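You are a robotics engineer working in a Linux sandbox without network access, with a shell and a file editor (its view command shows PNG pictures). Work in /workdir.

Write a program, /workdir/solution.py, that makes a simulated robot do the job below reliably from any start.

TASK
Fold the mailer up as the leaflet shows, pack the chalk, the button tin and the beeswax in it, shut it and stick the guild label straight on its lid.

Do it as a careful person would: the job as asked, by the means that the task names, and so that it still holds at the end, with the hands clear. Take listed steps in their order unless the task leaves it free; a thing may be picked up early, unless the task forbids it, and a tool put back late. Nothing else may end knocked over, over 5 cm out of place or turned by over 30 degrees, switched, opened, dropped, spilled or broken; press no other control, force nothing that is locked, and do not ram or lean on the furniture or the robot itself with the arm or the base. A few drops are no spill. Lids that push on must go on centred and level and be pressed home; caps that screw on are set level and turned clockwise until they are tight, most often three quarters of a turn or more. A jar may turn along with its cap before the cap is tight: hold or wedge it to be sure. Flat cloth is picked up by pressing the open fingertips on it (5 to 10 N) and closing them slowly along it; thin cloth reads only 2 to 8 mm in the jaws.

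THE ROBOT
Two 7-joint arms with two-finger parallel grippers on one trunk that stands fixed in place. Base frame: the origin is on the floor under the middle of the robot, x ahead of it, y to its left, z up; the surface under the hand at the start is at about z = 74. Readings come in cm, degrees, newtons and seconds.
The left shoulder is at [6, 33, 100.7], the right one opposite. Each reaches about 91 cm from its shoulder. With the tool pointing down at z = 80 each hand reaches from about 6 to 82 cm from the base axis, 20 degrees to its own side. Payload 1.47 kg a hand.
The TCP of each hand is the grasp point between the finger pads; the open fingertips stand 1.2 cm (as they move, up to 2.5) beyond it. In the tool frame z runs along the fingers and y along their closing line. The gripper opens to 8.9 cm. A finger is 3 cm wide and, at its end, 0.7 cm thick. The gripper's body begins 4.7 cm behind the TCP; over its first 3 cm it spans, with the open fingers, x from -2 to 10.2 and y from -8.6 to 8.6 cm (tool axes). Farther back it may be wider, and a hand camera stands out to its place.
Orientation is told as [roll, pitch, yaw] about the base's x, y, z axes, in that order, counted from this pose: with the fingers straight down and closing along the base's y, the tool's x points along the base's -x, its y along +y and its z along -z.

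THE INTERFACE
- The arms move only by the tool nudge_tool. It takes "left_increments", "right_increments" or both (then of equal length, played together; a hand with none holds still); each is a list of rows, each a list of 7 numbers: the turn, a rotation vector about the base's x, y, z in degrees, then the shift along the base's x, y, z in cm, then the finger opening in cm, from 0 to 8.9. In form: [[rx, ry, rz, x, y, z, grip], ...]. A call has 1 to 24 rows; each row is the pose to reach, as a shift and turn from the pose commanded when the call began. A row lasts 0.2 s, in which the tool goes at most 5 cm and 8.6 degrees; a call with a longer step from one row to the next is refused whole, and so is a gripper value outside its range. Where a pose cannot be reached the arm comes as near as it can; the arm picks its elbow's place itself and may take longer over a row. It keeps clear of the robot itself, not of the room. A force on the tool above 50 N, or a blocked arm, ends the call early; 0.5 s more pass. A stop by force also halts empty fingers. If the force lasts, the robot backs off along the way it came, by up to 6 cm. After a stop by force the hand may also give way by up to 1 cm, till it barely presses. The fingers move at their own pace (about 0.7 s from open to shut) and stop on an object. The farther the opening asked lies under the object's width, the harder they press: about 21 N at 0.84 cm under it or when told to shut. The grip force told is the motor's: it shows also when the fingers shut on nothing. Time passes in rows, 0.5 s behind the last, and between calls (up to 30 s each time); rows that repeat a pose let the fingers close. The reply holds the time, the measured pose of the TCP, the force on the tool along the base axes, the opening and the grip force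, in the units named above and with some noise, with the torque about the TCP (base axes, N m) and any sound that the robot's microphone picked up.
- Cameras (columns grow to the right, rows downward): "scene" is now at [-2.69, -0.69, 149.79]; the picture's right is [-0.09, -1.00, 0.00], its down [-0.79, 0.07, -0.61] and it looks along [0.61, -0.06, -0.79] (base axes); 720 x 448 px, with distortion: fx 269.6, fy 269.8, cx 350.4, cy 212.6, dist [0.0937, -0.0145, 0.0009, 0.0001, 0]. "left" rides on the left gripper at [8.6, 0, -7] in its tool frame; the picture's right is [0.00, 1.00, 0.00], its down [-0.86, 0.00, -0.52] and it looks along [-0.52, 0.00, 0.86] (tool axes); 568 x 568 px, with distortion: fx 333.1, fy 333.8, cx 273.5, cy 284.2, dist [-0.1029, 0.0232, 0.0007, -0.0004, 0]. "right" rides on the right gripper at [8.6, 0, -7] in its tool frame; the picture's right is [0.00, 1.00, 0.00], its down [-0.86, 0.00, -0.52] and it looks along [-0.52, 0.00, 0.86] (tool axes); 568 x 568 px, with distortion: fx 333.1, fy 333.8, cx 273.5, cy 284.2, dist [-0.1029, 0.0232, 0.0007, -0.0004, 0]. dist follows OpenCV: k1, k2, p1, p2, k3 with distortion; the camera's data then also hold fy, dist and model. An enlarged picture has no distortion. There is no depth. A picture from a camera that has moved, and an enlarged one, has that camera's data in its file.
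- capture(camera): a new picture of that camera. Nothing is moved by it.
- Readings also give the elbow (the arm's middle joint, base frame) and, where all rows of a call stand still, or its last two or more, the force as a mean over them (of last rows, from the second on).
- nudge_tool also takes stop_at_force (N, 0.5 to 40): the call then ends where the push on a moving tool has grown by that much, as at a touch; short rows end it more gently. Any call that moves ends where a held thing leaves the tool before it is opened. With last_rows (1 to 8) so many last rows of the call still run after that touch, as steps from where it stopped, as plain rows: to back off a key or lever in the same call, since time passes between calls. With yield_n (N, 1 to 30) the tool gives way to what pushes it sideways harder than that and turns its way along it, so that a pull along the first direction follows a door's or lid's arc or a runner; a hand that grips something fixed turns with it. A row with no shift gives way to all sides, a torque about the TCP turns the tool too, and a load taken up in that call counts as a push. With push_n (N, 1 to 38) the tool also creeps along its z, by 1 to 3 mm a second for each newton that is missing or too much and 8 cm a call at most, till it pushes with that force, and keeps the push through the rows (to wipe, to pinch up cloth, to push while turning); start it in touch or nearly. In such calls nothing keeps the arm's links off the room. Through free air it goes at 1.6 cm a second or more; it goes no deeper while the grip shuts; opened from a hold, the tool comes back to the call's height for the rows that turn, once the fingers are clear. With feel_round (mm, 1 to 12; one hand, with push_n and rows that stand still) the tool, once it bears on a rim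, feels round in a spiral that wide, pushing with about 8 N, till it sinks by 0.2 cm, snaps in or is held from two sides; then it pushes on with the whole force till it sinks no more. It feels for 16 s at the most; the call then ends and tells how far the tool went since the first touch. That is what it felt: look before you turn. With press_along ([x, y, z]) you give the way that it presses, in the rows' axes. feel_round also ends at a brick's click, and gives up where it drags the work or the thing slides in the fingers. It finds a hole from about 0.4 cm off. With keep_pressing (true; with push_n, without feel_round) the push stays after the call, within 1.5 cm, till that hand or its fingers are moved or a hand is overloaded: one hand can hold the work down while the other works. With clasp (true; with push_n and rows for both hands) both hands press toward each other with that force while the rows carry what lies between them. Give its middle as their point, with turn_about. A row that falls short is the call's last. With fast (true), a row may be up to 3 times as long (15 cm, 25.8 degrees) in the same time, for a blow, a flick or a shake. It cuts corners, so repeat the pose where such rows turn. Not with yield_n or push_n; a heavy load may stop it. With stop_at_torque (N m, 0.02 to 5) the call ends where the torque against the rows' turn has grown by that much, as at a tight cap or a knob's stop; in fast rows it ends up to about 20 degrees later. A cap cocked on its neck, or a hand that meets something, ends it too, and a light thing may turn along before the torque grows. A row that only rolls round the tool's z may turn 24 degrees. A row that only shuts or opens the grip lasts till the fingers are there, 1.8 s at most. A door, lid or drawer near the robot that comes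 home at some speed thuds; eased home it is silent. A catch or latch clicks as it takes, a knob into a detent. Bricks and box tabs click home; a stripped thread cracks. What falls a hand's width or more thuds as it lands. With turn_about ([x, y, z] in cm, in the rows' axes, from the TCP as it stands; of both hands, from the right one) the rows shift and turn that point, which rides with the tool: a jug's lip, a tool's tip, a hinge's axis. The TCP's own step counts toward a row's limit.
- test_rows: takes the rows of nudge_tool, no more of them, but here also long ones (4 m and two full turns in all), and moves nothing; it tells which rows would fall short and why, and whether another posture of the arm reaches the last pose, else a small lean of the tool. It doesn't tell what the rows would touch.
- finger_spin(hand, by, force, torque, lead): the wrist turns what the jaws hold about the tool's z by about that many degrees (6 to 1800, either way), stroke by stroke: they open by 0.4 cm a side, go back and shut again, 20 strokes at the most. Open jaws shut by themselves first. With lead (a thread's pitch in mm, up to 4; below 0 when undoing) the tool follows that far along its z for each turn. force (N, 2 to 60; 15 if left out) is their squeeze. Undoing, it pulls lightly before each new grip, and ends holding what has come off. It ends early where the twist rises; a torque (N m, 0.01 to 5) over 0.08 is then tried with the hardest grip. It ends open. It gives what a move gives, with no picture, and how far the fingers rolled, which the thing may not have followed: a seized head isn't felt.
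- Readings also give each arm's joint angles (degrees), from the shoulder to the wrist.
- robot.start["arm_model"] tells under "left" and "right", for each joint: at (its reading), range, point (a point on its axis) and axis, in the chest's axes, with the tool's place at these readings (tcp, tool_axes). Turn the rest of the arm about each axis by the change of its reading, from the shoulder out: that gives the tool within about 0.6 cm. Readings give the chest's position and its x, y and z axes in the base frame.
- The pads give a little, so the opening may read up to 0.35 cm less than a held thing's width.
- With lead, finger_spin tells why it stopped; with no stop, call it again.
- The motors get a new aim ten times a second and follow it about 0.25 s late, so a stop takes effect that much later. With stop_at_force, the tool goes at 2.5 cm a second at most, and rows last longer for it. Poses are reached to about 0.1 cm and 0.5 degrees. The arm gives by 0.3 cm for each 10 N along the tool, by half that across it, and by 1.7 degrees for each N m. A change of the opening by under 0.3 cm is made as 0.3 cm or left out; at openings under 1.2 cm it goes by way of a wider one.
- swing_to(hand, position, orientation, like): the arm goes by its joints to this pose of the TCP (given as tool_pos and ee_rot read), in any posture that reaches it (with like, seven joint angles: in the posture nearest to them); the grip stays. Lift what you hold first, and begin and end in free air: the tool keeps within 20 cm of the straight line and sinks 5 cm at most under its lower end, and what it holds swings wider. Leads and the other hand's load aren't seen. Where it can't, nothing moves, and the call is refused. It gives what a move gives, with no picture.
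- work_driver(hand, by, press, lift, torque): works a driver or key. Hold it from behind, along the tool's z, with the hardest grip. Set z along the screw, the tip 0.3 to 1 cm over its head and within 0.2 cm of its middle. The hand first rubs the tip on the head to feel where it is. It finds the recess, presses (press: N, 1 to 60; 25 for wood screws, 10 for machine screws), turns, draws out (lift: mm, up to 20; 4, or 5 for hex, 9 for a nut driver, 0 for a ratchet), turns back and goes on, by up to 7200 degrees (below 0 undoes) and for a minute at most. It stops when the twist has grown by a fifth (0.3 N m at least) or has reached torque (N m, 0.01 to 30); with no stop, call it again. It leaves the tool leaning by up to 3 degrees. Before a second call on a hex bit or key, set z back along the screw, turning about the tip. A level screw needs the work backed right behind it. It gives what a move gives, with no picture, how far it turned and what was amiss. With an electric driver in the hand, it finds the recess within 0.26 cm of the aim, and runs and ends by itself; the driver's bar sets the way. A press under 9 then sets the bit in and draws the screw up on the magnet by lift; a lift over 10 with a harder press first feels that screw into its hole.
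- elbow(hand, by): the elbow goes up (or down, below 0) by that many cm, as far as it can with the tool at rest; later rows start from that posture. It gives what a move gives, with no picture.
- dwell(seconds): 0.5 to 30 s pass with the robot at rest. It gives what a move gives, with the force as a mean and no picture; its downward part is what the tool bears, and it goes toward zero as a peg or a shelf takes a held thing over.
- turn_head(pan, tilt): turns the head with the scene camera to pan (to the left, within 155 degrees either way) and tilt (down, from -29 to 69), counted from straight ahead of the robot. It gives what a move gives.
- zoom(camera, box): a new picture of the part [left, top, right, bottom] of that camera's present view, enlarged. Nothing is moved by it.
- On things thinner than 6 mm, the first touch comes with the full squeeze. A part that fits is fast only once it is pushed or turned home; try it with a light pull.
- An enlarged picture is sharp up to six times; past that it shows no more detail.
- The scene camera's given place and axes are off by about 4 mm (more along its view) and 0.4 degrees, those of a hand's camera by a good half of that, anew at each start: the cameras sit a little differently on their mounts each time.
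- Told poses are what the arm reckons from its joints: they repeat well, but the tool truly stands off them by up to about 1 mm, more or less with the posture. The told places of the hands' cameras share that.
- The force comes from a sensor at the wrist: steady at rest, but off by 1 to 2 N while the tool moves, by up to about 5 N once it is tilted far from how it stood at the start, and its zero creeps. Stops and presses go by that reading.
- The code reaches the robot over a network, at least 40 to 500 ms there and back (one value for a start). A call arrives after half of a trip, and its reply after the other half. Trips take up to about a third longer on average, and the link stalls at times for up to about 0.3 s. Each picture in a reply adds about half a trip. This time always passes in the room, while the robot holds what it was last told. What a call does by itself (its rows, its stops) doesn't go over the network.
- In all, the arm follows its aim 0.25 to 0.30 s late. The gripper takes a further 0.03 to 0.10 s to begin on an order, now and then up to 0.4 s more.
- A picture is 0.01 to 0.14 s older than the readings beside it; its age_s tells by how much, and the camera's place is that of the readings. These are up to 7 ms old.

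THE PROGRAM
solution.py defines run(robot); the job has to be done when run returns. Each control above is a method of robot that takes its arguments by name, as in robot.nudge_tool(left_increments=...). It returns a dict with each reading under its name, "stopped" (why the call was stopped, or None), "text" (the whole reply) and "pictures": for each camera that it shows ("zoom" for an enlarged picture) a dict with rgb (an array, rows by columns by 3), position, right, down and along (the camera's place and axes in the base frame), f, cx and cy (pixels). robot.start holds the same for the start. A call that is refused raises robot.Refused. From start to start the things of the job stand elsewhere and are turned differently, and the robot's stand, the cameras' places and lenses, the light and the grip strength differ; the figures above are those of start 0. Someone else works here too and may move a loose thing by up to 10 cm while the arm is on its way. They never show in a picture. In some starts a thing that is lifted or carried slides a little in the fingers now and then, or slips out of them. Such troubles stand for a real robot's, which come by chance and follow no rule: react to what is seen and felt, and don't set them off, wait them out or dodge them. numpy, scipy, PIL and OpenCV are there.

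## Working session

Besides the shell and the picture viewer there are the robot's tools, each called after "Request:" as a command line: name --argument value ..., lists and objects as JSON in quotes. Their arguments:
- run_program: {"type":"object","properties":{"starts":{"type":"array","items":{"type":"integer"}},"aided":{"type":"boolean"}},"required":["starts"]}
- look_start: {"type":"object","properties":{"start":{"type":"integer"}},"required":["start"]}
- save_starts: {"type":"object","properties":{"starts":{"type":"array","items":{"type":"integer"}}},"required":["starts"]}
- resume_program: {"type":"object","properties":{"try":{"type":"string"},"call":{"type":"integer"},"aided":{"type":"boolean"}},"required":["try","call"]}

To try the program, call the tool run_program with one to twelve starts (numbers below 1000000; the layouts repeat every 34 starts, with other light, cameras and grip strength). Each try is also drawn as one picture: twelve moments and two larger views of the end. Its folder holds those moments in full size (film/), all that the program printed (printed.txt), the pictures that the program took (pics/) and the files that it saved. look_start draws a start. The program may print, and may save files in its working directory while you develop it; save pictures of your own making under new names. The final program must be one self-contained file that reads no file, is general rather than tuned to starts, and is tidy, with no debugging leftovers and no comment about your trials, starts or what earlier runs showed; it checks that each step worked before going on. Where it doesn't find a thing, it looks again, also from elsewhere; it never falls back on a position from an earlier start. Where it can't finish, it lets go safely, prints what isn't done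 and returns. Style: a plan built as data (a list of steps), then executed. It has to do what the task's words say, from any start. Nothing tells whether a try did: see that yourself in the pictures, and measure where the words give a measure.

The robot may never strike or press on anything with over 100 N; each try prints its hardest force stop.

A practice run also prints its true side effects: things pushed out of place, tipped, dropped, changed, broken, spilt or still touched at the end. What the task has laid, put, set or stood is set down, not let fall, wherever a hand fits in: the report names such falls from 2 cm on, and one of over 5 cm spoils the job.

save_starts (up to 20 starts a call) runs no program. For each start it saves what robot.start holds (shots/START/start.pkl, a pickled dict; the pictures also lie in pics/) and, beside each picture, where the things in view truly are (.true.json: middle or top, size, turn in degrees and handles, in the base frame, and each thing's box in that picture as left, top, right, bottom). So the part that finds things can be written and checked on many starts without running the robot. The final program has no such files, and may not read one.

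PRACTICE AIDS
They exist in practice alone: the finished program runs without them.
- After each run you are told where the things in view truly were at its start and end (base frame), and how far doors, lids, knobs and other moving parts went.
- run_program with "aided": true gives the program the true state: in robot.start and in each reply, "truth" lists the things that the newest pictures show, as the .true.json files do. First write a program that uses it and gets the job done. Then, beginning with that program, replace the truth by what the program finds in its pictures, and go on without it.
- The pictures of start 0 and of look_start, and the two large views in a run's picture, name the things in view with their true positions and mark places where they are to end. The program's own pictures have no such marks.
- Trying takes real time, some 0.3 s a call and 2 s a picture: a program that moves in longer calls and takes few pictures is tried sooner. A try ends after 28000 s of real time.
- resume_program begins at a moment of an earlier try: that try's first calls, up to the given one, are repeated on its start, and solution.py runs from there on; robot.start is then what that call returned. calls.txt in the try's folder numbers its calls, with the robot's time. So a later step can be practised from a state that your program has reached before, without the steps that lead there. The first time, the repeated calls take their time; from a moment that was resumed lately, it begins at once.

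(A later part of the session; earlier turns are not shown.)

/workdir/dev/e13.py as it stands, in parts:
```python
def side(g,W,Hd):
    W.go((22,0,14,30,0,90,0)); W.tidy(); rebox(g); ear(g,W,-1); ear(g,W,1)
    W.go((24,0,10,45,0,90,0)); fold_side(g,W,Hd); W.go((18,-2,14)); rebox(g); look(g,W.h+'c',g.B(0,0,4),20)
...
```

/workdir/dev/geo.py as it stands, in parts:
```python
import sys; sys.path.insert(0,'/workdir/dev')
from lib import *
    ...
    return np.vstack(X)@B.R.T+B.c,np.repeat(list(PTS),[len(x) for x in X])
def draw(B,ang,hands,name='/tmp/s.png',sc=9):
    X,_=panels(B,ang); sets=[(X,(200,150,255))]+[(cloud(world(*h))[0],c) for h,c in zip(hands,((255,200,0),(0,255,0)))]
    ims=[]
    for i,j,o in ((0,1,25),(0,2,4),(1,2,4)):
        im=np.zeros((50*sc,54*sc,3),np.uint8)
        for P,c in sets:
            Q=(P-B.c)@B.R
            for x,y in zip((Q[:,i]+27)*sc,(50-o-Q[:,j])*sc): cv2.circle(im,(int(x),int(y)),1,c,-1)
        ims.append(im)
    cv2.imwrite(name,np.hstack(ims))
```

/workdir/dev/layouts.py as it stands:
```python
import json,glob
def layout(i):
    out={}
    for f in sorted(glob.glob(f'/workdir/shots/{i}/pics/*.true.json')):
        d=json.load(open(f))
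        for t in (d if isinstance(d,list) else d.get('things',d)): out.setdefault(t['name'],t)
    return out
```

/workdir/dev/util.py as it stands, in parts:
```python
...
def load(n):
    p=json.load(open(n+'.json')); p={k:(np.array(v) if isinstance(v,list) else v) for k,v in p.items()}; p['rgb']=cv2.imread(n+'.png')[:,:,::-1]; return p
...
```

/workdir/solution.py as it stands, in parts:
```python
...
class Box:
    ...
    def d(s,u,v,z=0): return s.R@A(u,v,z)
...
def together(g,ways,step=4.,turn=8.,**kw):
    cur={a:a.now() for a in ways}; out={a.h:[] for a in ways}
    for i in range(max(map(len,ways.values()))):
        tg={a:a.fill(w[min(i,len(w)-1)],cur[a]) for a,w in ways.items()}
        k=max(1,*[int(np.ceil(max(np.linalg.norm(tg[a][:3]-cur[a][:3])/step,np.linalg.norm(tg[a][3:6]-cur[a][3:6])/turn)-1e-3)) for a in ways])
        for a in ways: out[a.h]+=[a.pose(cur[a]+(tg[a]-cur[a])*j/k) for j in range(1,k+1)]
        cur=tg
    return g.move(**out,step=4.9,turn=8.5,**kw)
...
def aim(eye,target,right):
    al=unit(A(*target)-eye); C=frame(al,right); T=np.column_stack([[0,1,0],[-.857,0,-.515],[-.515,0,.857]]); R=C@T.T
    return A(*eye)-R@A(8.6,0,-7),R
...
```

```bash
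mkdir -p /workdir/src; cd /workdir; python3 -c "
import cv2;print(cv2.imread('runs/063_start36/z.png').shape if __import__('os').path.exists('runs/063_start36/z.png') else __import__('glob').glob('runs/063*'))"
cat > src/a_base.py <<'E'
"""Fold a card mailer, pack three things in it, shut it and stick a label on its lid.

Lengths are in cm, angles in degrees, forces in N. Places on the mailer are given in its own
frame: u to its right, v toward its lid and z up from the table.
"""
import itertools
from collections import namedtuple

import cv2
import numpy as np
from scipy import ndimage, sparse
from scipy.sparse.csgraph import dijkstra
from scipy.spatial.transform import Rotation

TABLE = 74.0
CARD = 0.28
OPEN = 8.9


class Failed(Exception):
    """A step did not have its effect."""


class Slipped(Failed):
    """What a hand carried has left it."""


# ---------------------------------------------------------------- geometry

def vec(*values):
    return np.array(values, float)


def norm(v):
    return float(np.linalg.norm(v))


def unit(v):
    return np.asarray(v, float) / norm(v)


def cs(angle):
    return np.cos(np.radians(angle)), np.sin(np.radians(angle))


def wrap(angle, period=360):
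    return (angle + period / 2) % period - period / 2


def heading(v):
    return float(np.degrees(np.arctan2(v[1], v[0])))


def about(axis, angle):
    return Rotation.from_rotvec(unit(axis) * angle, degrees=True).as_matrix()


def rx(angle):
    return about((1, 0, 0), angle)


def ry(angle):
    return about((0, 1, 0), angle)


def rz(angle):
    return about((0, 0, 1), angle)


def rotvec(rotation):
    return Rotation.from_matrix(rotation).as_rotvec(degrees=True)


DOWN = np.diag([-1.0, 1.0, -1.0])


def down(yaw):
    """The tool's axes with the fingers straight down."""
    return rz(yaw) @ DOWN


class Place:
    """A level frame on the table: its middle and the heading of its u axis."""

    def __init__(self, middle, yaw):
        self.origin = vec(middle[0], middle[1], TABLE)
        self.yaw = float(yaw)
        self.axes = rz(yaw)

    def __call__(self, u, v, z=0.0):
        return self.origin + self.axes @ vec(u, v, z)

    def world(self, points):
        return np.asarray(points, float) @ self.axes.T + self.origin

    def local(self, points):
        return (np.asarray(points, float) - self.origin) @ self.axes


Pose = namedtuple('Pose', 'position rotation opening')


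def finger_reach(opening):
    """How far the fingertips stand beyond the TCP; the fingers swing on 5.5 cm links."""
    return np.sqrt(5.5 ** 2 - (opening / 2 - 0.9) ** 2) - 2.976


def tips_at(point, rotation, opening):
    """The pose that puts the middle between the fingertips at a point."""
    return Pose(np.asarray(point, float) - rotation[:, 2] * finger_reach(opening), rotation, opening)


def between(a, b, share):
    turn = Rotation.from_rotvec(rotvec(b.rotation @ a.rotation.T) * share, degrees=True)
    return Pose(a.position + (b.position - a.position) * share, turn.as_matrix() @ a.rotation,
                a.opening + (b.opening - a.opening) * share)


E
cat > src/b_arm.py <<'E'
# ---------------------------------------------------------------- the arms

class Linkage:
    """The joints of one arm, to choose postures and to tell what it reaches."""

    def __init__(self, model, chest):
        self.rest = vec(*model['at'])
        self.low, self.high = np.array(model['range'], float).T
        self.points = np.array(model['point']) + chest
        self.axes = np.array([unit(axis) for axis in model['axis']])
        self.tcp = vec(*model['tcp']) + chest
        self.tool = Rotation.from_matrix(np.array(model['tool_axes']).T).as_matrix()
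        self.shoulder = self.points[0]

    def forward(self, joints):
        """The TCP, the tool's axes, and each joint's point and axis."""
        turns = Rotation.from_rotvec(self.axes * (joints - self.rest)[:, None], degrees=True)
        rotation, shift, points, axes = np.eye(3), np.zeros(3), [], []
        for point, axis, turn in zip(self.points, self.axes, turns.as_matrix()):
            points.append(rotation @ point + shift)
            axes.append(rotation @ axis)
            shift = shift + rotation @ (point - turn @ point)
            rotation = rotation @ turn
        return rotation @ self.tcp + shift, rotation @ self.tool, np.array(points), np.array(axes)

    def solve(self, pose, seed, free=(0, 1, 2, 3, 4, 5, 6)):
        """Joint angles for a pose, found from a seed; None if it is out of reach."""
        joints, free = vec(*seed), list(free)
        for _ in range(70):
            tcp, tool, points, axes = self.forward(joints)
            error = np.r_[(pose.position - tcp) / 30, np.radians(rotvec(pose.rotation @ tool.T))]
            if norm(error) < 2e-3:
                return joints
            jacobian = np.vstack([np.cross(axes, tcp - points).T / 30, axes.T])[:, free]
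            damping = (1e-3 + 0.05 * error @ error) * np.eye(6)
            step = np.degrees(jacobian.T @ np.linalg.solve(jacobian @ jacobian.T + damping, error))
            joints[free] += step * min(1, 20 / np.abs(step).max())
            joints[:6] = np.clip(joints[:6], self.low[:6], self.high[:6])
            joints[6] = wrap(joints[6])
        return None

    def margins(self, joints):
        return np.minimum(joints - self.low, self.high - joints)

    def upright(self, pose):
        """The posture for a pose with the elbow straight above the arm's line."""
        return self.solve(pose, (25, 0, 0, 110, 0, 70, -90), free=(0, 1, 3, 4, 5, 6))

    def postures(self, pose):
        """(cost, joints) for a pose: best far from the joints' ends and with a high elbow."""
        shoulders = ((0, 0, 0), (30, 10, 20), (-20, 10, 40), (30, 10, -30), (50, 20, 10),
                     (10, 30, -70), (-10, 30, 70))
        wrists = ((0, 60), (0, -50), (100, 60), (-100, 60))
        found = []
        for shoulder, wrist in itertools.product(shoulders, wrists):
            joints = self.solve(pose, (*shoulder, 125, *wrist, 0))
            if joints is not None:
                cost = (np.maximum(0, 35 - self.margins(joints)).sum()
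                        + 1.5 * max(0, 40 - abs(joints[5])) - 1.5 * self.forward(joints)[2][3, 2]
                        + 0.15 * abs(joints[4]) + 0.1 * abs(joints[2]))
                found.append((cost, joints))
        return sorted(found, key=lambda entry: entry[0])

    def route(self, start, goal):
        """Nine postures from one to the other, with the tool kept from sinking between them."""
        floor = min(self.forward(joints)[0][2] for joints in (start, goal)) - 1
        way = []
        for share in np.linspace(0, 1, 9):
            joints = start + (goal - start) * share
            for _ in range(20):
                tcp, _, points, axes = self.forward(joints)
                if tcp[2] >= floor:
                    break
                joints = joints + 3 * unit(np.cross(axes, tcp - points)[:, 2] * (0, 1, 0, 1, 0, 0, 0))
            way.append(joints)
        return way

    def swings_true(self, start, goal):
        """Whether one swing between two postures keeps the tool near the straight line."""
        path = np.array([self.forward(start + (goal - start) * t)[0] for t in np.linspace(0, 1, 13)])
        line = path[-1] - path[0]
        along = np.clip((path - path[0]) @ line / max(line @ line, 1e-6), 0, 1)
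        aside = np.linalg.norm(path - path[0] - along[:, None] * line, axis=1).max()
        return aside < 17 and path[:, 2].min() > min(path[0, 2], path[-1, 2]) - 4


class Hand:
    """One arm with its gripper.

    A stance is a pose by the mailer, the same for either hand: (a, v, z, lean_a, lean_v, spin,
    opening). The fingertips are at a, v, z, with a counted outward on the hand's own side; the
    gripper's body leans outward and toward the lid; at spin 0 its camera is on the robot's side,
    at 90 on the inner side. Values left out at the end stay as they are.
    """

    def __init__(self, rig, name):
        self.rig, self.name = rig, name
        self.side = -1 if name == 'left' else 1
        self.linkage = Linkage(rig.reply['arm_model'][name], vec(*rig.reply['chest position']))
        self.aim = self.measured()._replace(opening=min(self.width, OPEN))
        self.laden = False

    def reading(self, key):
        return np.array(self.rig.reply[f'{self.name}_{key}'], float)

    @property
    def width(self):
        return float(self.reading('width'))

    @property
    def force(self):
        return self.reading('ft_force')

    @property
    def joints(self):
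        return self.reading('joint angles')

    def measured(self):
        turn = Rotation.from_euler('xyz', self.reading('ee_rot'), degrees=True).as_matrix()
        return Pose(self.reading('tool_pos'), turn @ DOWN, self.width)

    def tips(self):
        pose = self.measured()
        return pose.position + pose.rotation[:, 2] * finger_reach(self.aim.opening)

    def lag(self):
        """How far, and by what angle, the hand stands off its aim."""
        pose = self.measured()
        return norm(pose.position - self.aim.position), norm(rotvec(pose.rotation @ self.aim.rotation.T))

    def resync(self):
        self.aim = self.measured()._replace(opening=self.aim.opening)

    def pose_of(self, stance):
        a, v, z, lean_a, lean_v, spin, opening = stance
        box = self.rig.box
        rotation = box.axes @ rx(-lean_v) @ ry(self.side * lean_a) @ down(90 - self.side * spin)
        return tips_at(box(self.side * a, v, z), rotation, opening)

    def stance(self):
        box, (position, rotation, opening) = self.rig.box, self.aim
        u, v, z = box.local(position + rotation[:, 2] * finger_reach(opening))
        x, y, w = Rotation.from_matrix(box.axes.T @ rotation @ DOWN).as_euler('XYZ', degrees=True)
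        return vec(self.side * u, v, z, self.side * y, -x, (self.side * (90 - w) + 60) % 360 - 60, opening)

    def go(self, *stances, **options):
        return self.rig.go({self: stances}, **options)

    def move(self, *poses, **options):
        return self.rig.move({self: poses}, **options)

    def shift(self, offset, **options):
        return self.move(self.aim._replace(position=self.aim.position + offset), **options)

    def grip(self, opening):
        self.aim = self.aim._replace(opening=opening)
        return self.move(self.aim)

    def press(self, force):
        """Bear down, and keep doing so until this hand is moved."""
        self.move(*[self.aim] * 6, push_n=force, keep_pressing=True, press_along=[0, 0, -1])

    def swing(self, pose, joints):
        orientation = Rotation.from_matrix(pose.rotation @ DOWN).as_euler('xyz', degrees=True)
        reply = self.rig.call('swing_to', hand=self.name, position=pose.position.tolist(),
                              orientation=orientation.tolist(), like=joints.tolist())
        self.aim = pose._replace(opening=self.aim.opening)
        if reply['stopped']:
            self.resync()
            raise (Slipped if 'held thing' in reply['stopped'] else Failed)(reply['stopped'])

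    def straighten(self):
        """Bring the elbow back up if it has drifted; the tool must be in free air."""
        joints = self.linkage.upright(self.aim)
        if joints is not None and np.abs(joints - self.joints)[:3].max() > 30:
            self.fly(self.aim, joints)

    def fly(self, pose, joints):
        """Go through free air to a pose in a given posture, in as few swings as will do."""
        way, reached = self.linkage.route(self.joints, joints), 0
        while reached < 8:
            for goal in range(8, reached, -1):
                if goal == reached + 1 or self.linkage.swings_true(way[reached], way[goal]):
                    stop = pose if goal == 8 else Pose(*self.linkage.forward(way[goal])[:2], 0)
                    try:
                        self.swing(stop, way[goal])
                        break
                    except self.rig.robot.Refused:
                        continue
            else:
                raise Failed(f'the {self.name} arm finds no way to its place')
            reached = goal


class Rig:
    """The robot: it plays moves of one or both hands and takes pictures."""

    def __init__(self, robot):
        self.robot, self.reply = robot, robot.start
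        self.left, self.right = Hand(self, 'left'), Hand(self, 'right')
        self.box = None
        self.clicks = 0
        self.head = None
        self.head_error = np.zeros(3)

    def call(self, control, **arguments):
        reply = getattr(self.robot, control)(**arguments)
        if 'left_tool_pos' in reply:
            self.reply = reply
        self.clicks += sum('heard' in line and 'click' in line for line in reply['text'].splitlines())
        return reply

    def dwell(self, seconds):
        self.call('dwell', seconds=seconds)

    def go(self, ways, step=4.0, turn=8.0, **options):
        """Take each hand through its stances; the hands' n-th stances are reached together."""
        now = {hand: hand.stance() for hand in ways}
        poses = {hand: [] for hand in ways}
        for index in range(max(map(len, ways.values()))):
            given = {hand: way[min(index, len(way) - 1)] for hand, way in ways.items()}
            goal = {hand: np.r_[stance, now[hand][len(stance):]] for hand, stance in given.items()}
            rows = max(self.rows(norm((goal[hand] - now[hand])[:3]) / step,
                                 norm((goal[hand] - now[hand])[3:6]) / turn) for hand in ways)
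            for hand in ways:
                poses[hand] += map(hand.pose_of, np.linspace(now[hand], goal[hand], rows + 1)[1:])
            now = goal
        return self.move(poses, step=4.9, turn=8.5, **options)

    def move(self, ways, step=4.0, turn=8.0, **options):
        """Take each hand through its poses in straight lines. True if a touch ended it."""
        now = {hand: hand.aim for hand in ways}
        poses = {hand: [] for hand in ways}
        for index in range(max(map(len, ways.values()))):
            goal = {hand: way[min(index, len(way) - 1)] for hand, way in ways.items()}
            rows = max(self.rows(norm(goal[hand].position - now[hand].position) / step,
                                 norm(rotvec(goal[hand].rotation @ now[hand].rotation.T)) / turn)
                       for hand in ways)
            for hand in ways:
                poses[hand] += [between(now[hand], goal[hand], (row + 1) / rows) for row in range(rows)]
            now = goal
        total = min(map(len, poses.values()))
        for first in range(0, total, 24):
            stopped = self.play({hand: poses[hand][first:first + 24] for hand in ways}, options)
            if not stopped:
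                continue
            if 'changed by as much' in stopped:
                return True
            if 'held thing' not in stopped:
                raise Failed(stopped)
            if any(hand.laden for hand in ways):
                raise Slipped(stopped)
            done = min(first + int(stopped.split('row ')[1].split()[0]), total - 1)
            return self.move({hand: poses[hand][done:] for hand in ways}, step, turn, **options)
        return False

    @staticmethod
    def rows(*needs):
        return max(1, int(np.ceil(max(needs) - 1e-3)))

    def play(self, poses, options):
        """One call of nudge_tool; gives the reason if it was stopped."""
        increments = {
            f'{hand.name}_increments': [
                [*rotvec(pose.rotation @ hand.aim.rotation.T).tolist(),
                 *(pose.position - hand.aim.position).tolist(), float(np.clip(pose.opening, 0, OPEN))]
                for pose in way] for hand, way in poses.items()}
        reply = self.call('nudge_tool', **increments, **options)
        short = False
        for hand, way in poses.items():
            hand.aim = way[-1]
            shift, angle = hand.lag()
            short |= 'out of reach' in reply['text'] and (shift > 1 or angle > 6)
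            adrift = norm(hand.force) < 3 and (shift > 0.18 or angle > 0.8)
            if reply['stopped'] or short or adrift or 'push_n' in options:
                hand.resync()
        return reply['stopped'] or ('a pose is out of reach' if short else None)

    def picture(self, camera):
        data = self.call('capture', camera=camera)['pictures'][camera]
        return Picture(data, self.head_error if camera == 'scene' else 0)

    def close_up(self, points):
        """An enlarged picture from the head that just holds some points."""
        if self.head is None:
            self.head = self.picture('scene')
        pixels = self.head.project(points)
        size = np.array(self.head.rgb.shape[1::-1]) - 1
        box = np.r_[np.clip(pixels.min(0), 0, size - 20), np.clip(pixels.max(0), 20, size)]
        data = self.call('zoom', camera='scene', box=box.round().astype(int).tolist())['pictures']['zoom']
        return Picture(data, self.head_error)


E
cat > src/c_pic.py <<'E'
# ---------------------------------------------------------------- seeing

class Picture:
    """A picture with the place of its camera."""

    def __init__(self, data, camera_error=0):
        self.rgb = np.ascontiguousarray(data['rgb'])
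        self.eye = np.array(data['position'], float) - camera_error
        self.axes = np.array([data['right'], data['down'], data['along']], float)
        self.focus = vec(data['f'], data.get('fy', data['f']))
        self.centre = vec(data['cx'], data['cy'])
        self.distortion = data.get('dist', np.zeros(5))

    def project(self, points):
        rays = (np.asarray(points, float) - self.eye) @ self.axes.T
        x, y = np.clip(np.moveaxis(rays[..., :2] / np.maximum(rays[..., 2:], 0.5), -1, 0), -2, 2)
        k1, k2, p1, p2, k3 = self.distortion
        r2 = x * x + y * y
        radial = 1 + r2 * (k1 + r2 * (k2 + r2 * k3))
        bent = (x * radial + 2 * p1 * x * y + p2 * (r2 + 2 * x * x),
                y * radial + p1 * (r2 + 2 * y * y) + 2 * p2 * x * y)
        return np.stack(bent, -1) * self.focus + self.centre


E
cat > /tmp/t1.py <<'E'
def save(p,name):
    import pickle; pickle.dump(p.__dict__,open(name+'.pkl','wb'))
def run(robot):
    rig=Rig(robot); L,R=rig.left,rig.right
    rig.move({h:[Pose(vec(34,-44*h.side,105),down(-40*h.side),0)] for h in (L,R)})
    L.straighten(); R.straighten()
    rig.call('turn_head',pan=0,tilt=52)
    save(rig.close_up([(x,y,74) for x in (30,92) for y in (-62,68)]),'all'); save(rig.head,'head')
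    save(rig.close_up([(x,y,74) for x in (34,82) for y in (0,55)]),'items')
    T={t['name']:t for t in rig.call('capture',camera='scene')['truth']}
    for n,r in (('mailer',29),('guild label',9)):
        c=vec(*T[n]['centre']); save(rig.close_up([c+(x,y,0) for x in (-r,r) for y in (-r,r)]),n.split()[-1])
    for n in ('chalk','button tin','beeswax'):
        c=vec(*T[n]['centre']); d=c-L.linkage.shoulder; d[2]=0
        Q=rz(heading(d))@ry(-25)@down(0); Q=rz(heading(d)+15)@ry(-22)@down(0)
        p=tips_at(c+(0,0,7)-unit(d)*3,Q,7); L.fly(p._replace(position=p.position+(0,0,3)),L.linkage.upright(p)); L.move(p); save(rig.picture('left'),n.split()[-1]); L.shift((0,0,4))
E
cat src/a_base.py src/b_arm.py src/c_pic.py /tmp/t1.py > solution.py; python3 -m py_compile solution.py; python3 - <<'E'
import sys; sys.path.insert(0,'dev')
from layouts import layout
import numpy as np
print(sorted({(n,round(t['centre'][2],1)) for i in range(34) for n,t in layout(i).items() if n in('mailer','chalk','button tin','beeswax','guild label')}))
import pickle,solution as S
st=pickle.load(open('shots/2/start.pkl','rb')); k=S.Linkage(st['arm_model']['left'],S.vec(0,0,100.7))
for i in (20,22,10,13,26):
    for n in ('chalk','button tin','beeswax'):
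        t=layout(i).get(n)
        if not t: print(i,n,'none'); continue
        c=S.vec(*t['centre']); d=c-k.shoulder; d[2]=0; Q=S.rz(S.heading(d)+15)@S.ry(-22)@S.down(0); q=k.upright(S.tips_at(c+(0,0,10)-S.unit(d)*3,Q,7)); print(i,n,c,Q[:,2].round(2),None if q is None else q.round())
E
```

```text
(450, 720, 3)
[('beeswax', 74.8), ('button tin', 74.8), ('chalk', 74.8), ('guild label', 81.6), ('mailer', 74.1)]
20 chalk [77.3 13.5 74.8] [ 0.37 -0.   -0.93] [  17.   38.    0.   88.  -11.   33. -156.]
20 button tin [54.5 22.4 74.8] [ 0.37  0.02 -0.93] [  12.   -3.    0.  147.  -21.   16. -146.]
20 beeswax [64.1 15.7 74.8] [ 0.37 -0.01 -0.93] [  17.   15.    0.  124.  -17.   21. -150.]
22 chalk [51.9 27.6 74.8] [ 0.37  0.05 -0.93] [   7.   -9.    0.  153.  -21.   15. -145.]
22 button tin [74.9 30.6 74.8] [ 0.36  0.08 -0.93] [   3.   29.    0.  103.  -13.   28. -154.]
22 beeswax [55.2 41.3 74.8] [ 0.34  0.16 -0.93] [ -10.   -2.    0.  146.  -21.   16. -146.]
10 chalk [73.2 29.6 74.8] [ 0.37  0.08 -0.93] [   4.   26.    0.  108.  -14.   26. -153.]
10 button tin [46.8 30.7 74.8] [ 0.37  0.08 -0.93] [   3.  -20.    0.  164.  -21.   16. -146.]
10 beeswax [46.6 21.9 74.8] [ 0.37 -0.   -0.93] [  15.  -17.    0.  161.  -21.   16. -146.]
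13 chalk [71.9 30.4 74.8] [ 0.37  0.08 -0.93] [   3.   24.    0.  111.  -14.   25. -152.]
13 button tin [46.7 29.  74.8] [ 0.37  0.06 -0.93] [   6.  -20.    0.  163.  -21.   16. -146.]
13 beeswax [60.9 27.  74.8] [ 0.37  0.06 -0.93] [   7.    7.    0.  135.  -19.   18. -148.]
26 chalk [72.3 23.1 74.8] [ 0.37  0.04 -0.93] [  10.   25.    0.  108.  -14.   26. -153.]
26 button tin [43.2 15.9 74.8] [ 0.37 -0.06 -0.93] [  25.  -20.    0.  163.  -21.   16. -146.]
26 beeswax [49.1 33.7 74.8] [ 0.36  0.1  -0.93] [  -1.  -15.    0.  159.  -21.   15. -146.]
```

Request:
run_program --starts '[20,22,10,13]' --aided true

```text
start 20: the program ran to its end; ended at 26 s after 22 calls; force stops 0; side effects: none; picture: runs/064_start20/film.png
truly, at the start (base frame, cm): mailer middle [54.7, -9.4, 74.1], turned -122.0 degrees; chalk middle [77.3, 13.5, 74.8], turned -66.0 degrees; mailer inside top [55.1, -9.6, 74.3], turned -122.0 degrees; button tin middle [54.5, 22.4, 74.8], turned 90.0 degrees; beeswax middle [64.1, 15.7, 74.8], turned 41.0 degrees; guild label middle [53.4, -43.4, 81.6], turned -87.0 degrees; mailer left front ear middle [54.0, 4.4, 74.1], turned to -0.0 degrees (shut 90.0, open 0.0); mailer right wall top middle [46.3, -22.8, 74.1], turned to -0.0 degrees (shut 90.0, open 0.0); mailer right front ear middle [41.9, -14.6, 74.1], turned to -0.0 degrees (shut 90.0, open 0.0); mailer right inner wall middle [44.5, -25.5, 74.1], turned to -0.0 degrees (shut 90.0, open 0.0); mailer right outer wall middle [48.1, -19.9, 74.1], turned to -0.0 degrees (shut 90.0, open 0.0); mailer left inner wall middle [65.0, 6.7, 74.1], turned to -0.0 degrees (shut 90.0, open 0.0); mailer left wall top middle [63.2, 3.9, 74.1], turned to -0.0 degrees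 (shut 90.0, open 0.0); mailer left outer wall middle [61.4, 1.0, 74.1], turned to -0.0 degrees (shut 90.0, open 0.0); mailer right back ear middle [55.5, -23.2, 74.1], turned to 0.0 degrees (shut 90.0, open 0.0); mailer front wall middle [47.8, -5.0, 74.1], turned to 0.0 degrees (shut 90.0, open 0.0)
truly, at the end (base frame, cm): mailer middle [54.7, -9.4, 74.1], turned -122.0 degrees; chalk middle [77.3, 13.5, 74.8], turned -66.0 degrees; mailer inside top [55.1, -9.6, 74.3], turned -122.0 degrees; button tin middle [54.5, 22.4, 74.8], turned 90.0 degrees; beeswax middle [64.1, 15.7, 74.8], turned 41.0 degrees; guild label middle [53.4, -43.4, 81.6], turned -87.0 degrees; mailer left inner wall middle [65.0, 6.7, 74.1], turned to -0.0 degrees (shut 90.0, open 0.0); mailer left wall top middle [63.2, 3.9, 74.1], turned to -0.0 degrees (shut 90.0, open 0.0); mailer left front ear middle [54.0, 4.4, 74.1], turned to -0.0 degrees (shut 90.0, open 0.0); mailer left outer wall middle [61.4, 1.0, 74.1], turned to -0.0 degrees (shut 90.0, open 0.0); mailer left back ear middle [67.6, -4.3, 74.1], turned to 0.0 degrees (shut 90.0, open 0.0); mailer front wall middle [47.8, -5.0, 74.1], turned to 0.0 degrees (shut 90.0, open 0.0); mailer left lid wing middle [74.0, -9.4, 74.1], turned to 0.0 degrees (shut 90.0, open 0.0); mailer back wall middle [61.7, -13.8, 74.1], turned to -0.0 degrees (shut 90.0, open 0.0); leaflet middle [94.6, 3.1, 87.3], turned -83.0 degrees; label feeder middle [58.6, -43.1, 77.7], turned -87.0 degrees
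truly, parts that move: mailer left front ear turns from 90 (shut) to 0 (open) degrees: -0 at the start, -0 to -0 on the way, -0 at the end; mailer right wall top turns from 90 (shut) to 0 (open) degrees: -0 at the start, -0 to -0 on the way, -0 at the end; mailer right front ear turns from 90 (shut) to 0 (open) degrees: -0 at the start, -0 to -0 on the way, -0 at the end; mailer right inner wall turns from 90 (shut) to 0 (open) degrees: -0 at the start, -0 to -0 on the way, -0 at the end; mailer right outer wall turns from 90 (shut) to 0 (open) degrees: -0 at the start, -0 to -0 on the way, -0 at the end; mailer left inner wall turns from 90 (shut) to 0 (open) degrees: -0 at the start, -0 to -0 on the way, -0 at the end; mailer left wall top turns from 90 (shut) to 0 (open) degrees: -0 at the start, -0 to -0 on the way, -0 at the end; mailer left outer wall turns from 90 (shut) to 0 (open) degrees: -0 at the start, -0 to -0 on the way, -0 at the end

start 22: the program ran to its end; ended at 24 s after 21 calls; force stops 0; side effects: none; picture: runs/064_start22/film.png
truly, at the start (base frame, cm): mailer middle [54.4, 4.9, 74.1], turned -156.0 degrees; chalk middle [51.9, 27.6, 74.8], turned 68.0 degrees; mailer inside top [54.5, 4.6, 74.3], turned -156.0 degrees; button tin middle [74.9, 30.6, 74.8], turned -140.0 degrees; beeswax middle [55.2, 41.3, 74.8], turned -173.0 degrees; guild label middle [57.1, -37.9, 81.6], turned -91.0 degrees; mailer right back ear middle [47.4, -7.0, 74.1], turned to 0.0 degrees (shut 90.0, open 0.0); mailer front wall middle [51.0, 12.4, 74.1], turned to 0.0 degrees (shut 90.0, open 0.0); mailer right lid wing middle [51.5, -14.2, 74.1], turned to 0.0 degrees (shut 90.0, open 0.0); mailer back wall middle [57.8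, -2.6, 74.1], turned to -0.0 degrees (shut 90.0, open 0.0); mailer lid middle [61.1, -9.9, 74.1], turned to -0.0 degrees (shut 90.0, open 0.0); mailer right outer wall middle [43.1, -0.2, 74.1], turned to -0.0 degrees (shut 90.0, open 0.0); mailer right front ear middle [40.8, 7.6, 74.1], turned to -0.0 degrees (shut 90.0, open 0.0); mailer right wall top middle [40.0, -1.6, 74.1], turned to -0.0 degrees (shut 90.0, open 0.0); mailer left front ear middle [61.3, 16.9, 74.1], turned to -0.0 degrees (shut 90.0, open 0.0); mailer right inner wall middle [37.0, -2.9, 74.1], turned to -0.0 degrees (shut 90.0, open 0.0)
truly, at the end (base frame, cm): mailer middle [54.4, 4.9, 74.1], turned -156.0 degrees; chalk middle [51.9, 27.6, 74.8], turned 68.0 degrees; mailer inside top [54.5, 4.6, 74.3], turned -156.0 degrees; button tin middle [74.9, 30.6, 74.8], turned -140.0 degrees; beeswax middle [55.2, 41.3, 74.8], turned -173.0 degrees; guild label middle [57.1, -37.9, 81.6], turned -91.0 degrees; mailer left front ear middle [61.3, 16.9, 74.1], turned to -0.0 degrees (shut 90.0, open 0.0); mailer front wall middle [51.0, 12.4, 74.1], turned to 0.0 degrees (shut 90.0, open 0.0); mailer left outer wall middle [65.7, 10.0, 74.1], turned to -0.0 degrees (shut 90.0, open 0.0); mailer left wall top middle [68.8, 11.4, 74.1], turned to -0.0 degrees (shut 90.0, open 0.0); mailer left inner wall middle [71.8, 12.8, 74.1], turned to -0.0 degrees (shut 90.0, open 0.0); mailer right front ear middle [40.8, 7.6, 74.1], turned to -0.0 degrees (shut 90.0, open 0.0); label feeder middle [62.4, -38.0, 77.7], turned -91.0 degrees; mailer right outer wall middle [43.1, -0.2, 74.1], turned to -0.0 degrees (shut 90.0, open 0.0); mailer left back ear middle [67.9, 2.2, 74.1], turned to 0.0 degrees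 (shut 90.0, open 0.0)
truly, parts that move: mailer right back ear turns from 90 (shut) to 0 (open) degrees: 0 at the start, 0 to 0 on the way, 0 at the end; mailer front wall turns from 90 (shut) to 0 (open) degrees: 0 at the start, 0 to 0 on the way, 0 at the end; mailer right lid wing turns from 90 (shut) to 0 (open) degrees: 0 at the start, 0 to 0 on the way, 0 at the end; mailer back wall turns from 90 (shut) to 0 (open) degrees: -0 at the start, -0 to -0 on the way, -0 at the end; mailer lid turns from 90 (shut) to 0 (open) degrees: -0 at the start, -0 to -0 on the way, -0 at the end; mailer right outer wall turns from 90 (shut) to 0 (open) degrees: -0 at the start, -0 to -0 on the way, -0 at the end; mailer right front ear turns from 90 (shut) to 0 (open) degrees: -0 at the start, -0 to -0 on the way, -0 at the end; mailer right wall top turns from 90 (shut) to 0 (open) degrees: -0 at the start, -0 to -0 on the way, -0 at the end

start 10: the program ran to its end; ended at 31 s after 22 calls; force stops 0; side effects: none; picture: runs/064_start10/film.png
truly, at the start (base frame, cm): mailer middle [60.6, -6.2, 74.1], turned 8.0 degrees; chalk middle [73.2, 29.6, 74.8], turned 137.0 degrees; mailer inside top [60.6, -5.8, 74.3], turned 8.0 degrees; button tin middle [46.8, 30.7, 74.8], turned -63.0 degrees; beeswax middle [46.6, 21.9, 74.8], turned -3.0 degrees; guild label middle [54.2, -42.4, 81.6], turned -87.0 degrees; mailer left front ear middle [50.6, -15.7, 74.1], turned to -0.0 degrees (shut 90.0, open 0.0); mailer left inner wall middle [41.7, -8.8, 74.1], turned to -0.0 degrees (shut 90.0, open 0.0); mailer left wall top middle [45.0, -8.3, 74.1], turned to -0.0 degrees (shut 90.0, open 0.0); mailer left outer wall middle [48.3, -7.9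, 74.1], turned to -0.0 degrees (shut 90.0, open 0.0); mailer front wall middle [61.7, -14.3, 74.1], turned to 0.0 degrees (shut 90.0, open 0.0); mailer left back ear middle [48.4, 0.3, 74.1], turned to 0.0 degrees (shut 90.0, open 0.0); mailer left lid wing middle [48.1, 8.5, 74.1], turned to 0.0 degrees (shut 90.0, open 0.0); label feeder middle [59.5, -42.1, 77.7], turned -87.0 degrees; mailer tuck flap middle [57.4, 17.5, 74.1], turned to -0.0 degrees (shut 90.0, open 0.0); mailer back wall middle [59.5, 2.0, 74.1], turned to -0.0 degrees (shut 90.0, open 0.0)
truly, at the end (base frame, cm): mailer middle [60.6, -6.2, 74.1], turned 8.0 degrees; chalk middle [73.2, 29.6, 74.8], turned 137.0 degrees; mailer inside top [60.6, -5.8, 74.3], turned 8.0 degrees; button tin middle [46.8, 30.7, 74.8], turned -63.0 degrees; beeswax middle [46.6, 21.9, 74.8], turned -3.0 degrees; guild label middle [54.2, -42.4, 81.6], turned -87.0 degrees; mailer left lid wing middle [48.1, 8.5, 74.1], turned to 0.0 degrees (shut 90.0, open 0.0); mailer tuck flap middle [57.4, 17.5, 74.1], turned to -0.0 degrees (shut 90.0, open 0.0); mailer lid middle [58.4, 9.9, 74.1], turned to -0.0 degrees (shut 90.0, open 0.0); mailer left back ear middle [48.4, 0.3, 74.1], turned to 0.0 degrees (shut 90.0, open 0.0); mailer back wall middle [59.5, 2.0, 74.1], turned to -0.0 degrees (shut 90.0, open 0.0); mailer right lid wing middle [68.7, 11.3, 74.1], turned to 0.0 degrees (shut 90.0, open 0.0); mailer left outer wall middle [48.3, -7.9, 74.1], turned to -0.0 degrees (shut 90.0, open 0.0); mailer left wall top middle [45.0, -8.3, 74.1], turned to -0.0 degrees (shut 90.0, open 0.0); mailer left inner wall middle [41.7, -8.8, 74.1], turned to -0.0 degrees (shut 90.0, open 0.0); mailer right back ear middle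 [70.7, 3.3, 74.1], turned to 0.0 degrees (shut 90.0, open 0.0)
truly, parts that move: mailer left front ear turns from 90 (shut) to 0 (open) degrees: -0 at the start, -0 to -0 on the way, -0 at the end; mailer left inner wall turns from 90 (shut) to 0 (open) degrees: -0 at the start, -0 to -0 on the way, -0 at the end; mailer left wall top turns from 90 (shut) to 0 (open) degrees: -0 at the start, -0 to -0 on the way, -0 at the end; mailer left outer wall turns from 90 (shut) to 0 (open) degrees: -0 at the start, -0 to -0 on the way, -0 at the end; mailer front wall turns from 90 (shut) to 0 (open) degrees: 0 at the start, 0 to 0 on the way, 0 at the end; mailer left back ear turns from 90 (shut) to 0 (open) degrees: 0 at the start, 0 to 0 on the way, 0 at the end; mailer left lid wing turns from 90 (shut) to 0 (open) degrees: 0 at the start, 0 to 0 on the way, 0 at the end; mailer tuck flap turns from 90 (shut) to 0 (open) degrees: -0 at the start, -0 to -0 on the way, -0 at the end

start 13: the program ran to its end; ended at 26 s after 21 calls; force stops 0; side effects: none; picture: runs/064_start13/film.png
truly, at the start (base frame, cm): mailer middle [60.9, 4.7, 74.1], turned -175.0 degrees; chalk middle [71.9, 30.4, 74.8], turned 78.0 degrees; mailer inside top [60.9, 4.3, 74.3], turned -175.0 degrees; button tin middle [46.7, 29.0, 74.8], turned 171.0 degrees; beeswax middle [60.9, 27.0, 74.8], turned -159.0 degrees; guild label middle [66.6, -30.2, 81.6], turned -80.0 degrees; mailer right lid wing middle [51.8, -12.3, 74.1], turned to 0.0 degrees (shut 90.0, open 0.0); mailer right back ear middle [50.3, -4.2, 74.1], turned to 0.0 degrees (shut 90.0, open 0.0); mailer lid middle [62.2, -11.5, 74.1], turned to -0.0 degrees (shut 90.0, open 0.0);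 mailer back wall middle [61.5, -3.5, 74.1], turned to -0.0 degrees (shut 90.0, open 0.0); mailer right outer wall middle [48.5, 3.7, 74.1], turned to -0.0 degrees (shut 90.0, open 0.0); mailer right wall top middle [45.1, 3.4, 74.1], turned to -0.0 degrees (shut 90.0, open 0.0); mailer right inner wall middle [41.9, 3.1, 74.1], turned to -0.0 degrees (shut 90.0, open 0.0); mailer tuck flap middle [62.9, -19.1, 74.1], turned to -0.0 degrees (shut 90.0, open 0.0); mailer right front ear middle [49.0, 11.8, 74.1], turned to -0.0 degrees (shut 90.0, open 0.0); mailer front wall middle [60.2, 12.9, 74.1], turned to 0.0 degrees (shut 90.0, open 0.0)
truly, at the end (base frame, cm): mailer middle [60.9, 4.7, 74.1], turned -175.0 degrees; chalk middle [71.9, 30.4, 74.8], turned 78.0 degrees; mailer inside top [60.9, 4.3, 74.3], turned -175.0 degrees; button tin middle [46.7, 29.0, 74.8], turned 171.0 degrees; beeswax middle [60.9, 27.0, 74.8], turned -159.0 degrees; guild label middle [66.6, -30.2, 81.6], turned -80.0 degrees; mailer front wall middle [60.2, 12.9, 74.1], turned to 0.0 degrees (shut 90.0, open 0.0); mailer right front ear middle [49.0, 11.8, 74.1], turned to -0.0 degrees (shut 90.0, open 0.0); mailer left front ear middle [71.4, 13.7, 74.1], turned to -0.0 degrees (shut 90.0, open 0.0); mailer right outer wall middle [48.5, 3.7, 74.1], turned to -0.0 degrees (shut 90.0, open 0.0); mailer right wall top middle [45.1, 3.4, 74.1], turned to -0.0 degrees (shut 90.0, open 0.0); mailer left outer wall middle [73.2, 5.7, 74.1], turned to -0.0 degrees (shut 90.0, open 0.0); mailer right inner wall middle [41.9, 3.1, 74.1], turned to -0.0 degrees (shut 90.0, open 0.0); mailer left wall top middle [76.6, 6.0, 74.1], turned to -0.0 degrees (shut 90.0, open 0.0); mailer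 left inner wall middle [79.9, 6.3, 74.1], turned to -0.0 degrees (shut 90.0, open 0.0); mailer back wall middle [61.5, -3.5, 74.1], turned to -0.0 degrees (shut 90.0, open 0.0)
truly, parts that move: mailer right lid wing turns from 90 (shut) to 0 (open) degrees: 0 at the start, 0 to 0 on the way, 0 at the end; mailer right back ear turns from 90 (shut) to 0 (open) degrees: 0 at the start, 0 to 0 on the way, 0 at the end; mailer lid turns from 90 (shut) to 0 (open) degrees: -0 at the start, -0 to -0 on the way, -0 at the end; mailer back wall turns from 90 (shut) to 0 (open) degrees: -0 at the start, -0 to -0 on the way, -0 at the end; mailer right outer wall turns from 90 (shut) to 0 (open) degrees: -0 at the start, -0 to -0 on the way, -0 at the end; mailer right wall top turns from 90 (shut) to 0 (open) degrees: -0 at the start, -0 to -0 on the way, -0 at the end; mailer right inner wall turns from 90 (shut) to 0 (open) degrees: -0 at the start, -0 to -0 on the way, -0 at the end; mailer tuck flap turns from 90 (shut) to 0 (open) degrees: -0 at the start, -0 to -0 on the way, -0 at the end
```

```bash
cd /workdir; cat > dev/v.py <<'E'
import sys,pickle,glob,os,json; sys.path[:0]=['/workdir/dev','/workdir']
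import numpy as np, cv2
from layouts import layout
NS={}
def src(*parts):
    for p in parts:
        for f in sorted(glob.glob(f'/workdir/src/{p}*.py')): exec(compile(open(f).read(),f,'exec'),NS)
    return NS
def pic(f):
    p=NS['Picture'].__new__(NS['Picture']); p.__dict__.update(pickle.load(open(glob.glob(f)[0],'rb'))); return p
def tile(ims,cols,w,out='/tmp/s.png',names=None):
    ims=[cv2.resize(np.ascontiguousarray(im if im.ndim==3 else np.dstack([im]*3)).astype(np.uint8),(w,int(w*im.shape[0]/im.shape[1])),interpolation=cv2.INTER_AREA) for im in ims]; rows=[]
    for i,n in enumerate(names or []): cv2.putText(ims[i],str(n),(4,16),0,.5,(255,255,0),2)
    for i in range(0,len(ims),cols):
        r=ims[i:i+cols]; h=max(x.shape[0] for x in r); r=np.hstack([np.pad(x,((0,h-x.shape[0]),(0,0),(0,0))) for x in r]); rows.append(np.pad(r,((0,0),(0,cols*w-r.shape[1]),(0,0))))
    cv2.imwrite(out,np.vstack(rows)[:,:,::-1])
E
python3 - <<'E'
import sys; sys.path.insert(0,'dev')
from v import *
src('a','b','c')
ims=[pic(f'runs/064_start{i}/all.pkl').rgb for i in (20,22,10,13)]; print([i.shape for i in ims]); tile(ims,2,720)
ims=[pic(f'runs/064_start{i}/{n}.pkl').rgb for i in (20,22,10) for n in ('chalk','tin','beeswax','label')]; print([i.shape for i in ims[:4]]); tile(ims,4,340,'/tmp/s2.png')
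E
```

```text
[(450, 720, 3), (450, 720, 3), (450, 720, 3), (450, 720, 3)]
[(568, 568, 3), (568, 568, 3), (568, 568, 3), (450, 720, 3)]
```

View /tmp/s.png

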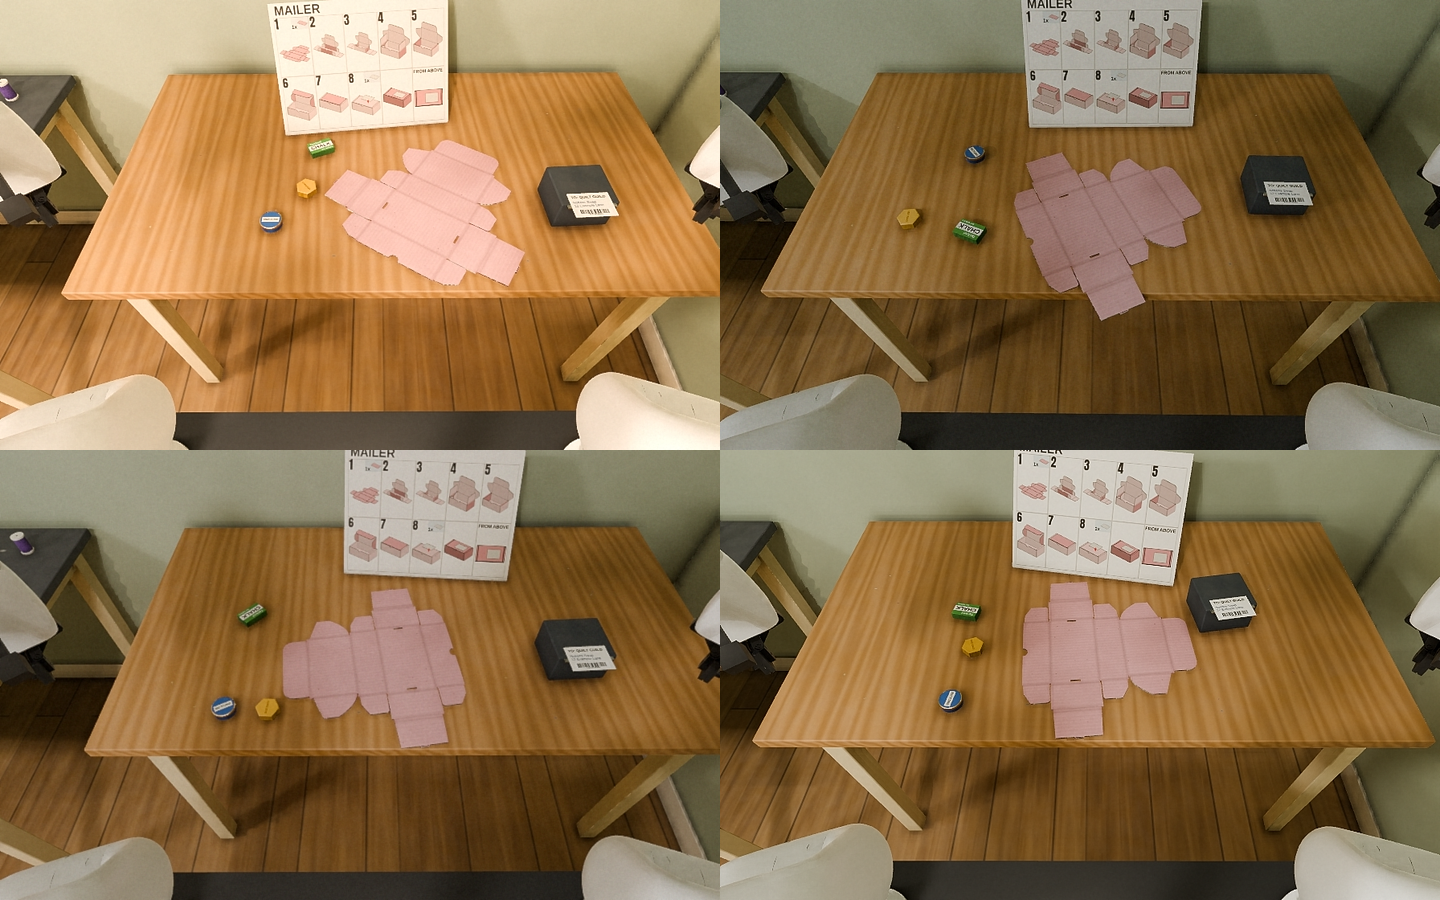

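View /tmp/s2.png

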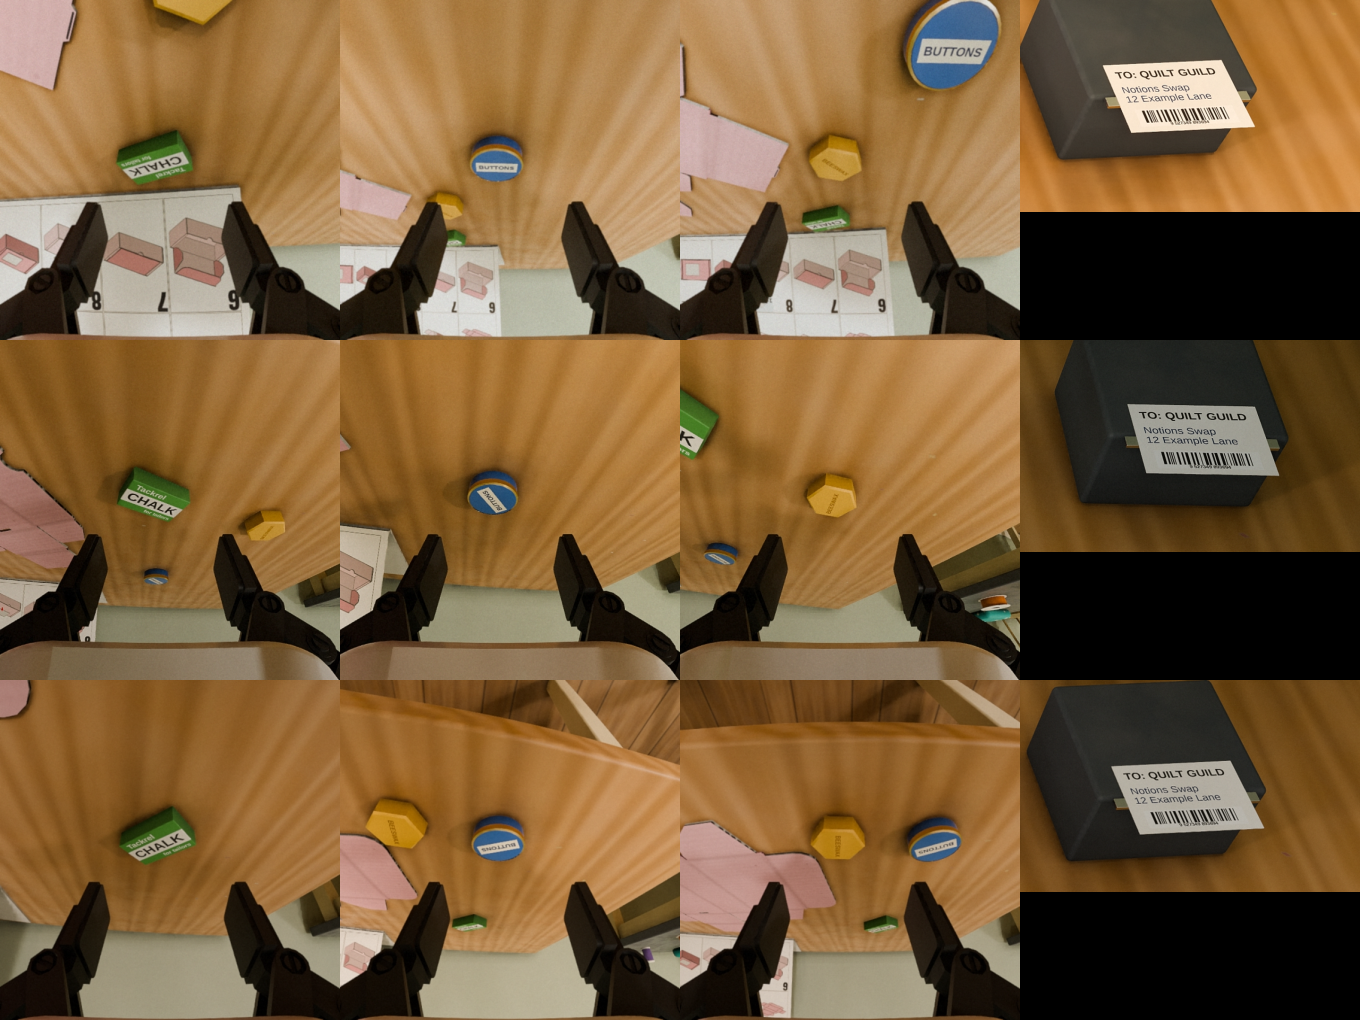

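```bash
cd /workdir; python3 - <<'E'
import sys; sys.path.insert(0,'dev')
from v import *
S=src('a','b','c'); globals().update(S)
def samp(p,c,r,z=None):
    g=np.array([[c[0]+x,c[1]+y,z] for x in np.linspace(-r,r,9) for y in np.linspace(-r,r,9)]); q=p.project(g).round().astype(int)
    ok=(q>=0).all(1)&(q<p.rgb.shape[1::-1]).all(1); return cv2.GaussianBlur(p.rgb,(0,0),1)[q[ok,1],q[ok,0]]
def hs(px):
    h=cv2.cvtColor(px[None].astype(np.float32)/255,cv2.COLOR_RGB2HSV)[0]; h[:,0]=wrap(h[:,0]-60)+60; return h
def f(h): 
    a=np.percentile(h,[10,50,90],axis=0); return f"h{a[0,0]:.0f}/{a[1,0]:.0f}/{a[2,0]:.0f} s{a[0,1]:.2f}/{a[2,1]:.2f} v{a[1,2]:.2f}"
for i in (20,22,10,13):
    T=layout(i)
    for n in ('all','beeswax'):
        p=pic(f'runs/064_start{i}/{n}.pkl'); w=T['beeswax']['centre']
        print(i,n[:3],'wood',f(hs(np.vstack([samp(p,vec(*w)+(0,7,0),3,74),samp(p,vec(*w)+(-6,0,0),2,74)]))),'| wax',f(hs(samp(p,w,1.2,75.7))),'| pink',f(hs(samp(p,T['mailer']['centre'],3,74.3))) if n=='all' else '')
rows=[]
for i in range(34):
    st=pickle.load(open(f'shots/{i}/start.pkl','rb')); p=Picture(st['pictures']['scene']); T=layout(i); w=T['beeswax']['centre']
    a=np.median(hs(samp(p,(50,50),4,74)),0); b=np.median(hs(samp(p,w,.8,75.7)),0); c=np.median(hs(samp(p,T['mailer']['centre'],3,74.3)),0); rows.append(np.r_[a,b,c])
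print(np.percentile(rows,[10,25,50,75,90],axis=0).round(2))
E
```

```text
20 all wood h30/30/31 s0.58/0.70 v0.84 | wax h35/35/36 s0.61/0.69 v0.99 | pink h13/13/14 s0.26/0.27 v1.00
20 bee wood h32/33/34 s0.50/0.64 v0.66 | wax h39/40/40 s0.66/0.78 v0.76 | pink 
22 all wood h34/34/35 s0.57/0.68 v0.58 | wax h38/41/41 s0.64/0.78 v0.67 | pink h6/9/10 s0.25/0.28 v0.61
22 bee wood h32/33/33 s0.59/0.70 v0.68 | wax h39/39/40 s0.73/0.81 v0.78 | pink 
10 all wood h31/33/38 s0.28/0.78 v0.52 | wax h33/39/40 s0.74/0.83 v0.69 | pink h5/7/8 s0.24/0.26 v0.72
10 bee wood h31/32/35 s0.63/0.79 v0.54 | wax h39/39/40 s0.83/0.92 v0.71 | pink 
13 all wood h33/34/34 s0.65/0.75 v0.62 | wax h41/42/42 s0.87/0.94 v0.71 | pink h8/9/10 s0.23/0.25 v0.76
13 bee wood h31/32/33 s0.57/0.75 v0.73 | wax h38/39/39 s0.73/0.81 v0.84 | pink 
[[30.73  0.56  0.58 36.83  0.66  0.54  6.71  0.21  0.68]
 [31.63  0.59  0.63 38.5   0.71  0.64  7.87  0.24  0.7 ]
 [32.46  0.63  0.66 40.06  0.83  0.7   8.65  0.26  0.75]
 [33.72  0.68  0.7  41.12  0.91  0.79  9.62  0.29  0.79]
 [34.79  0.72  0.78 41.78  0.97  0.87 12.28  0.31  0.87]]
```

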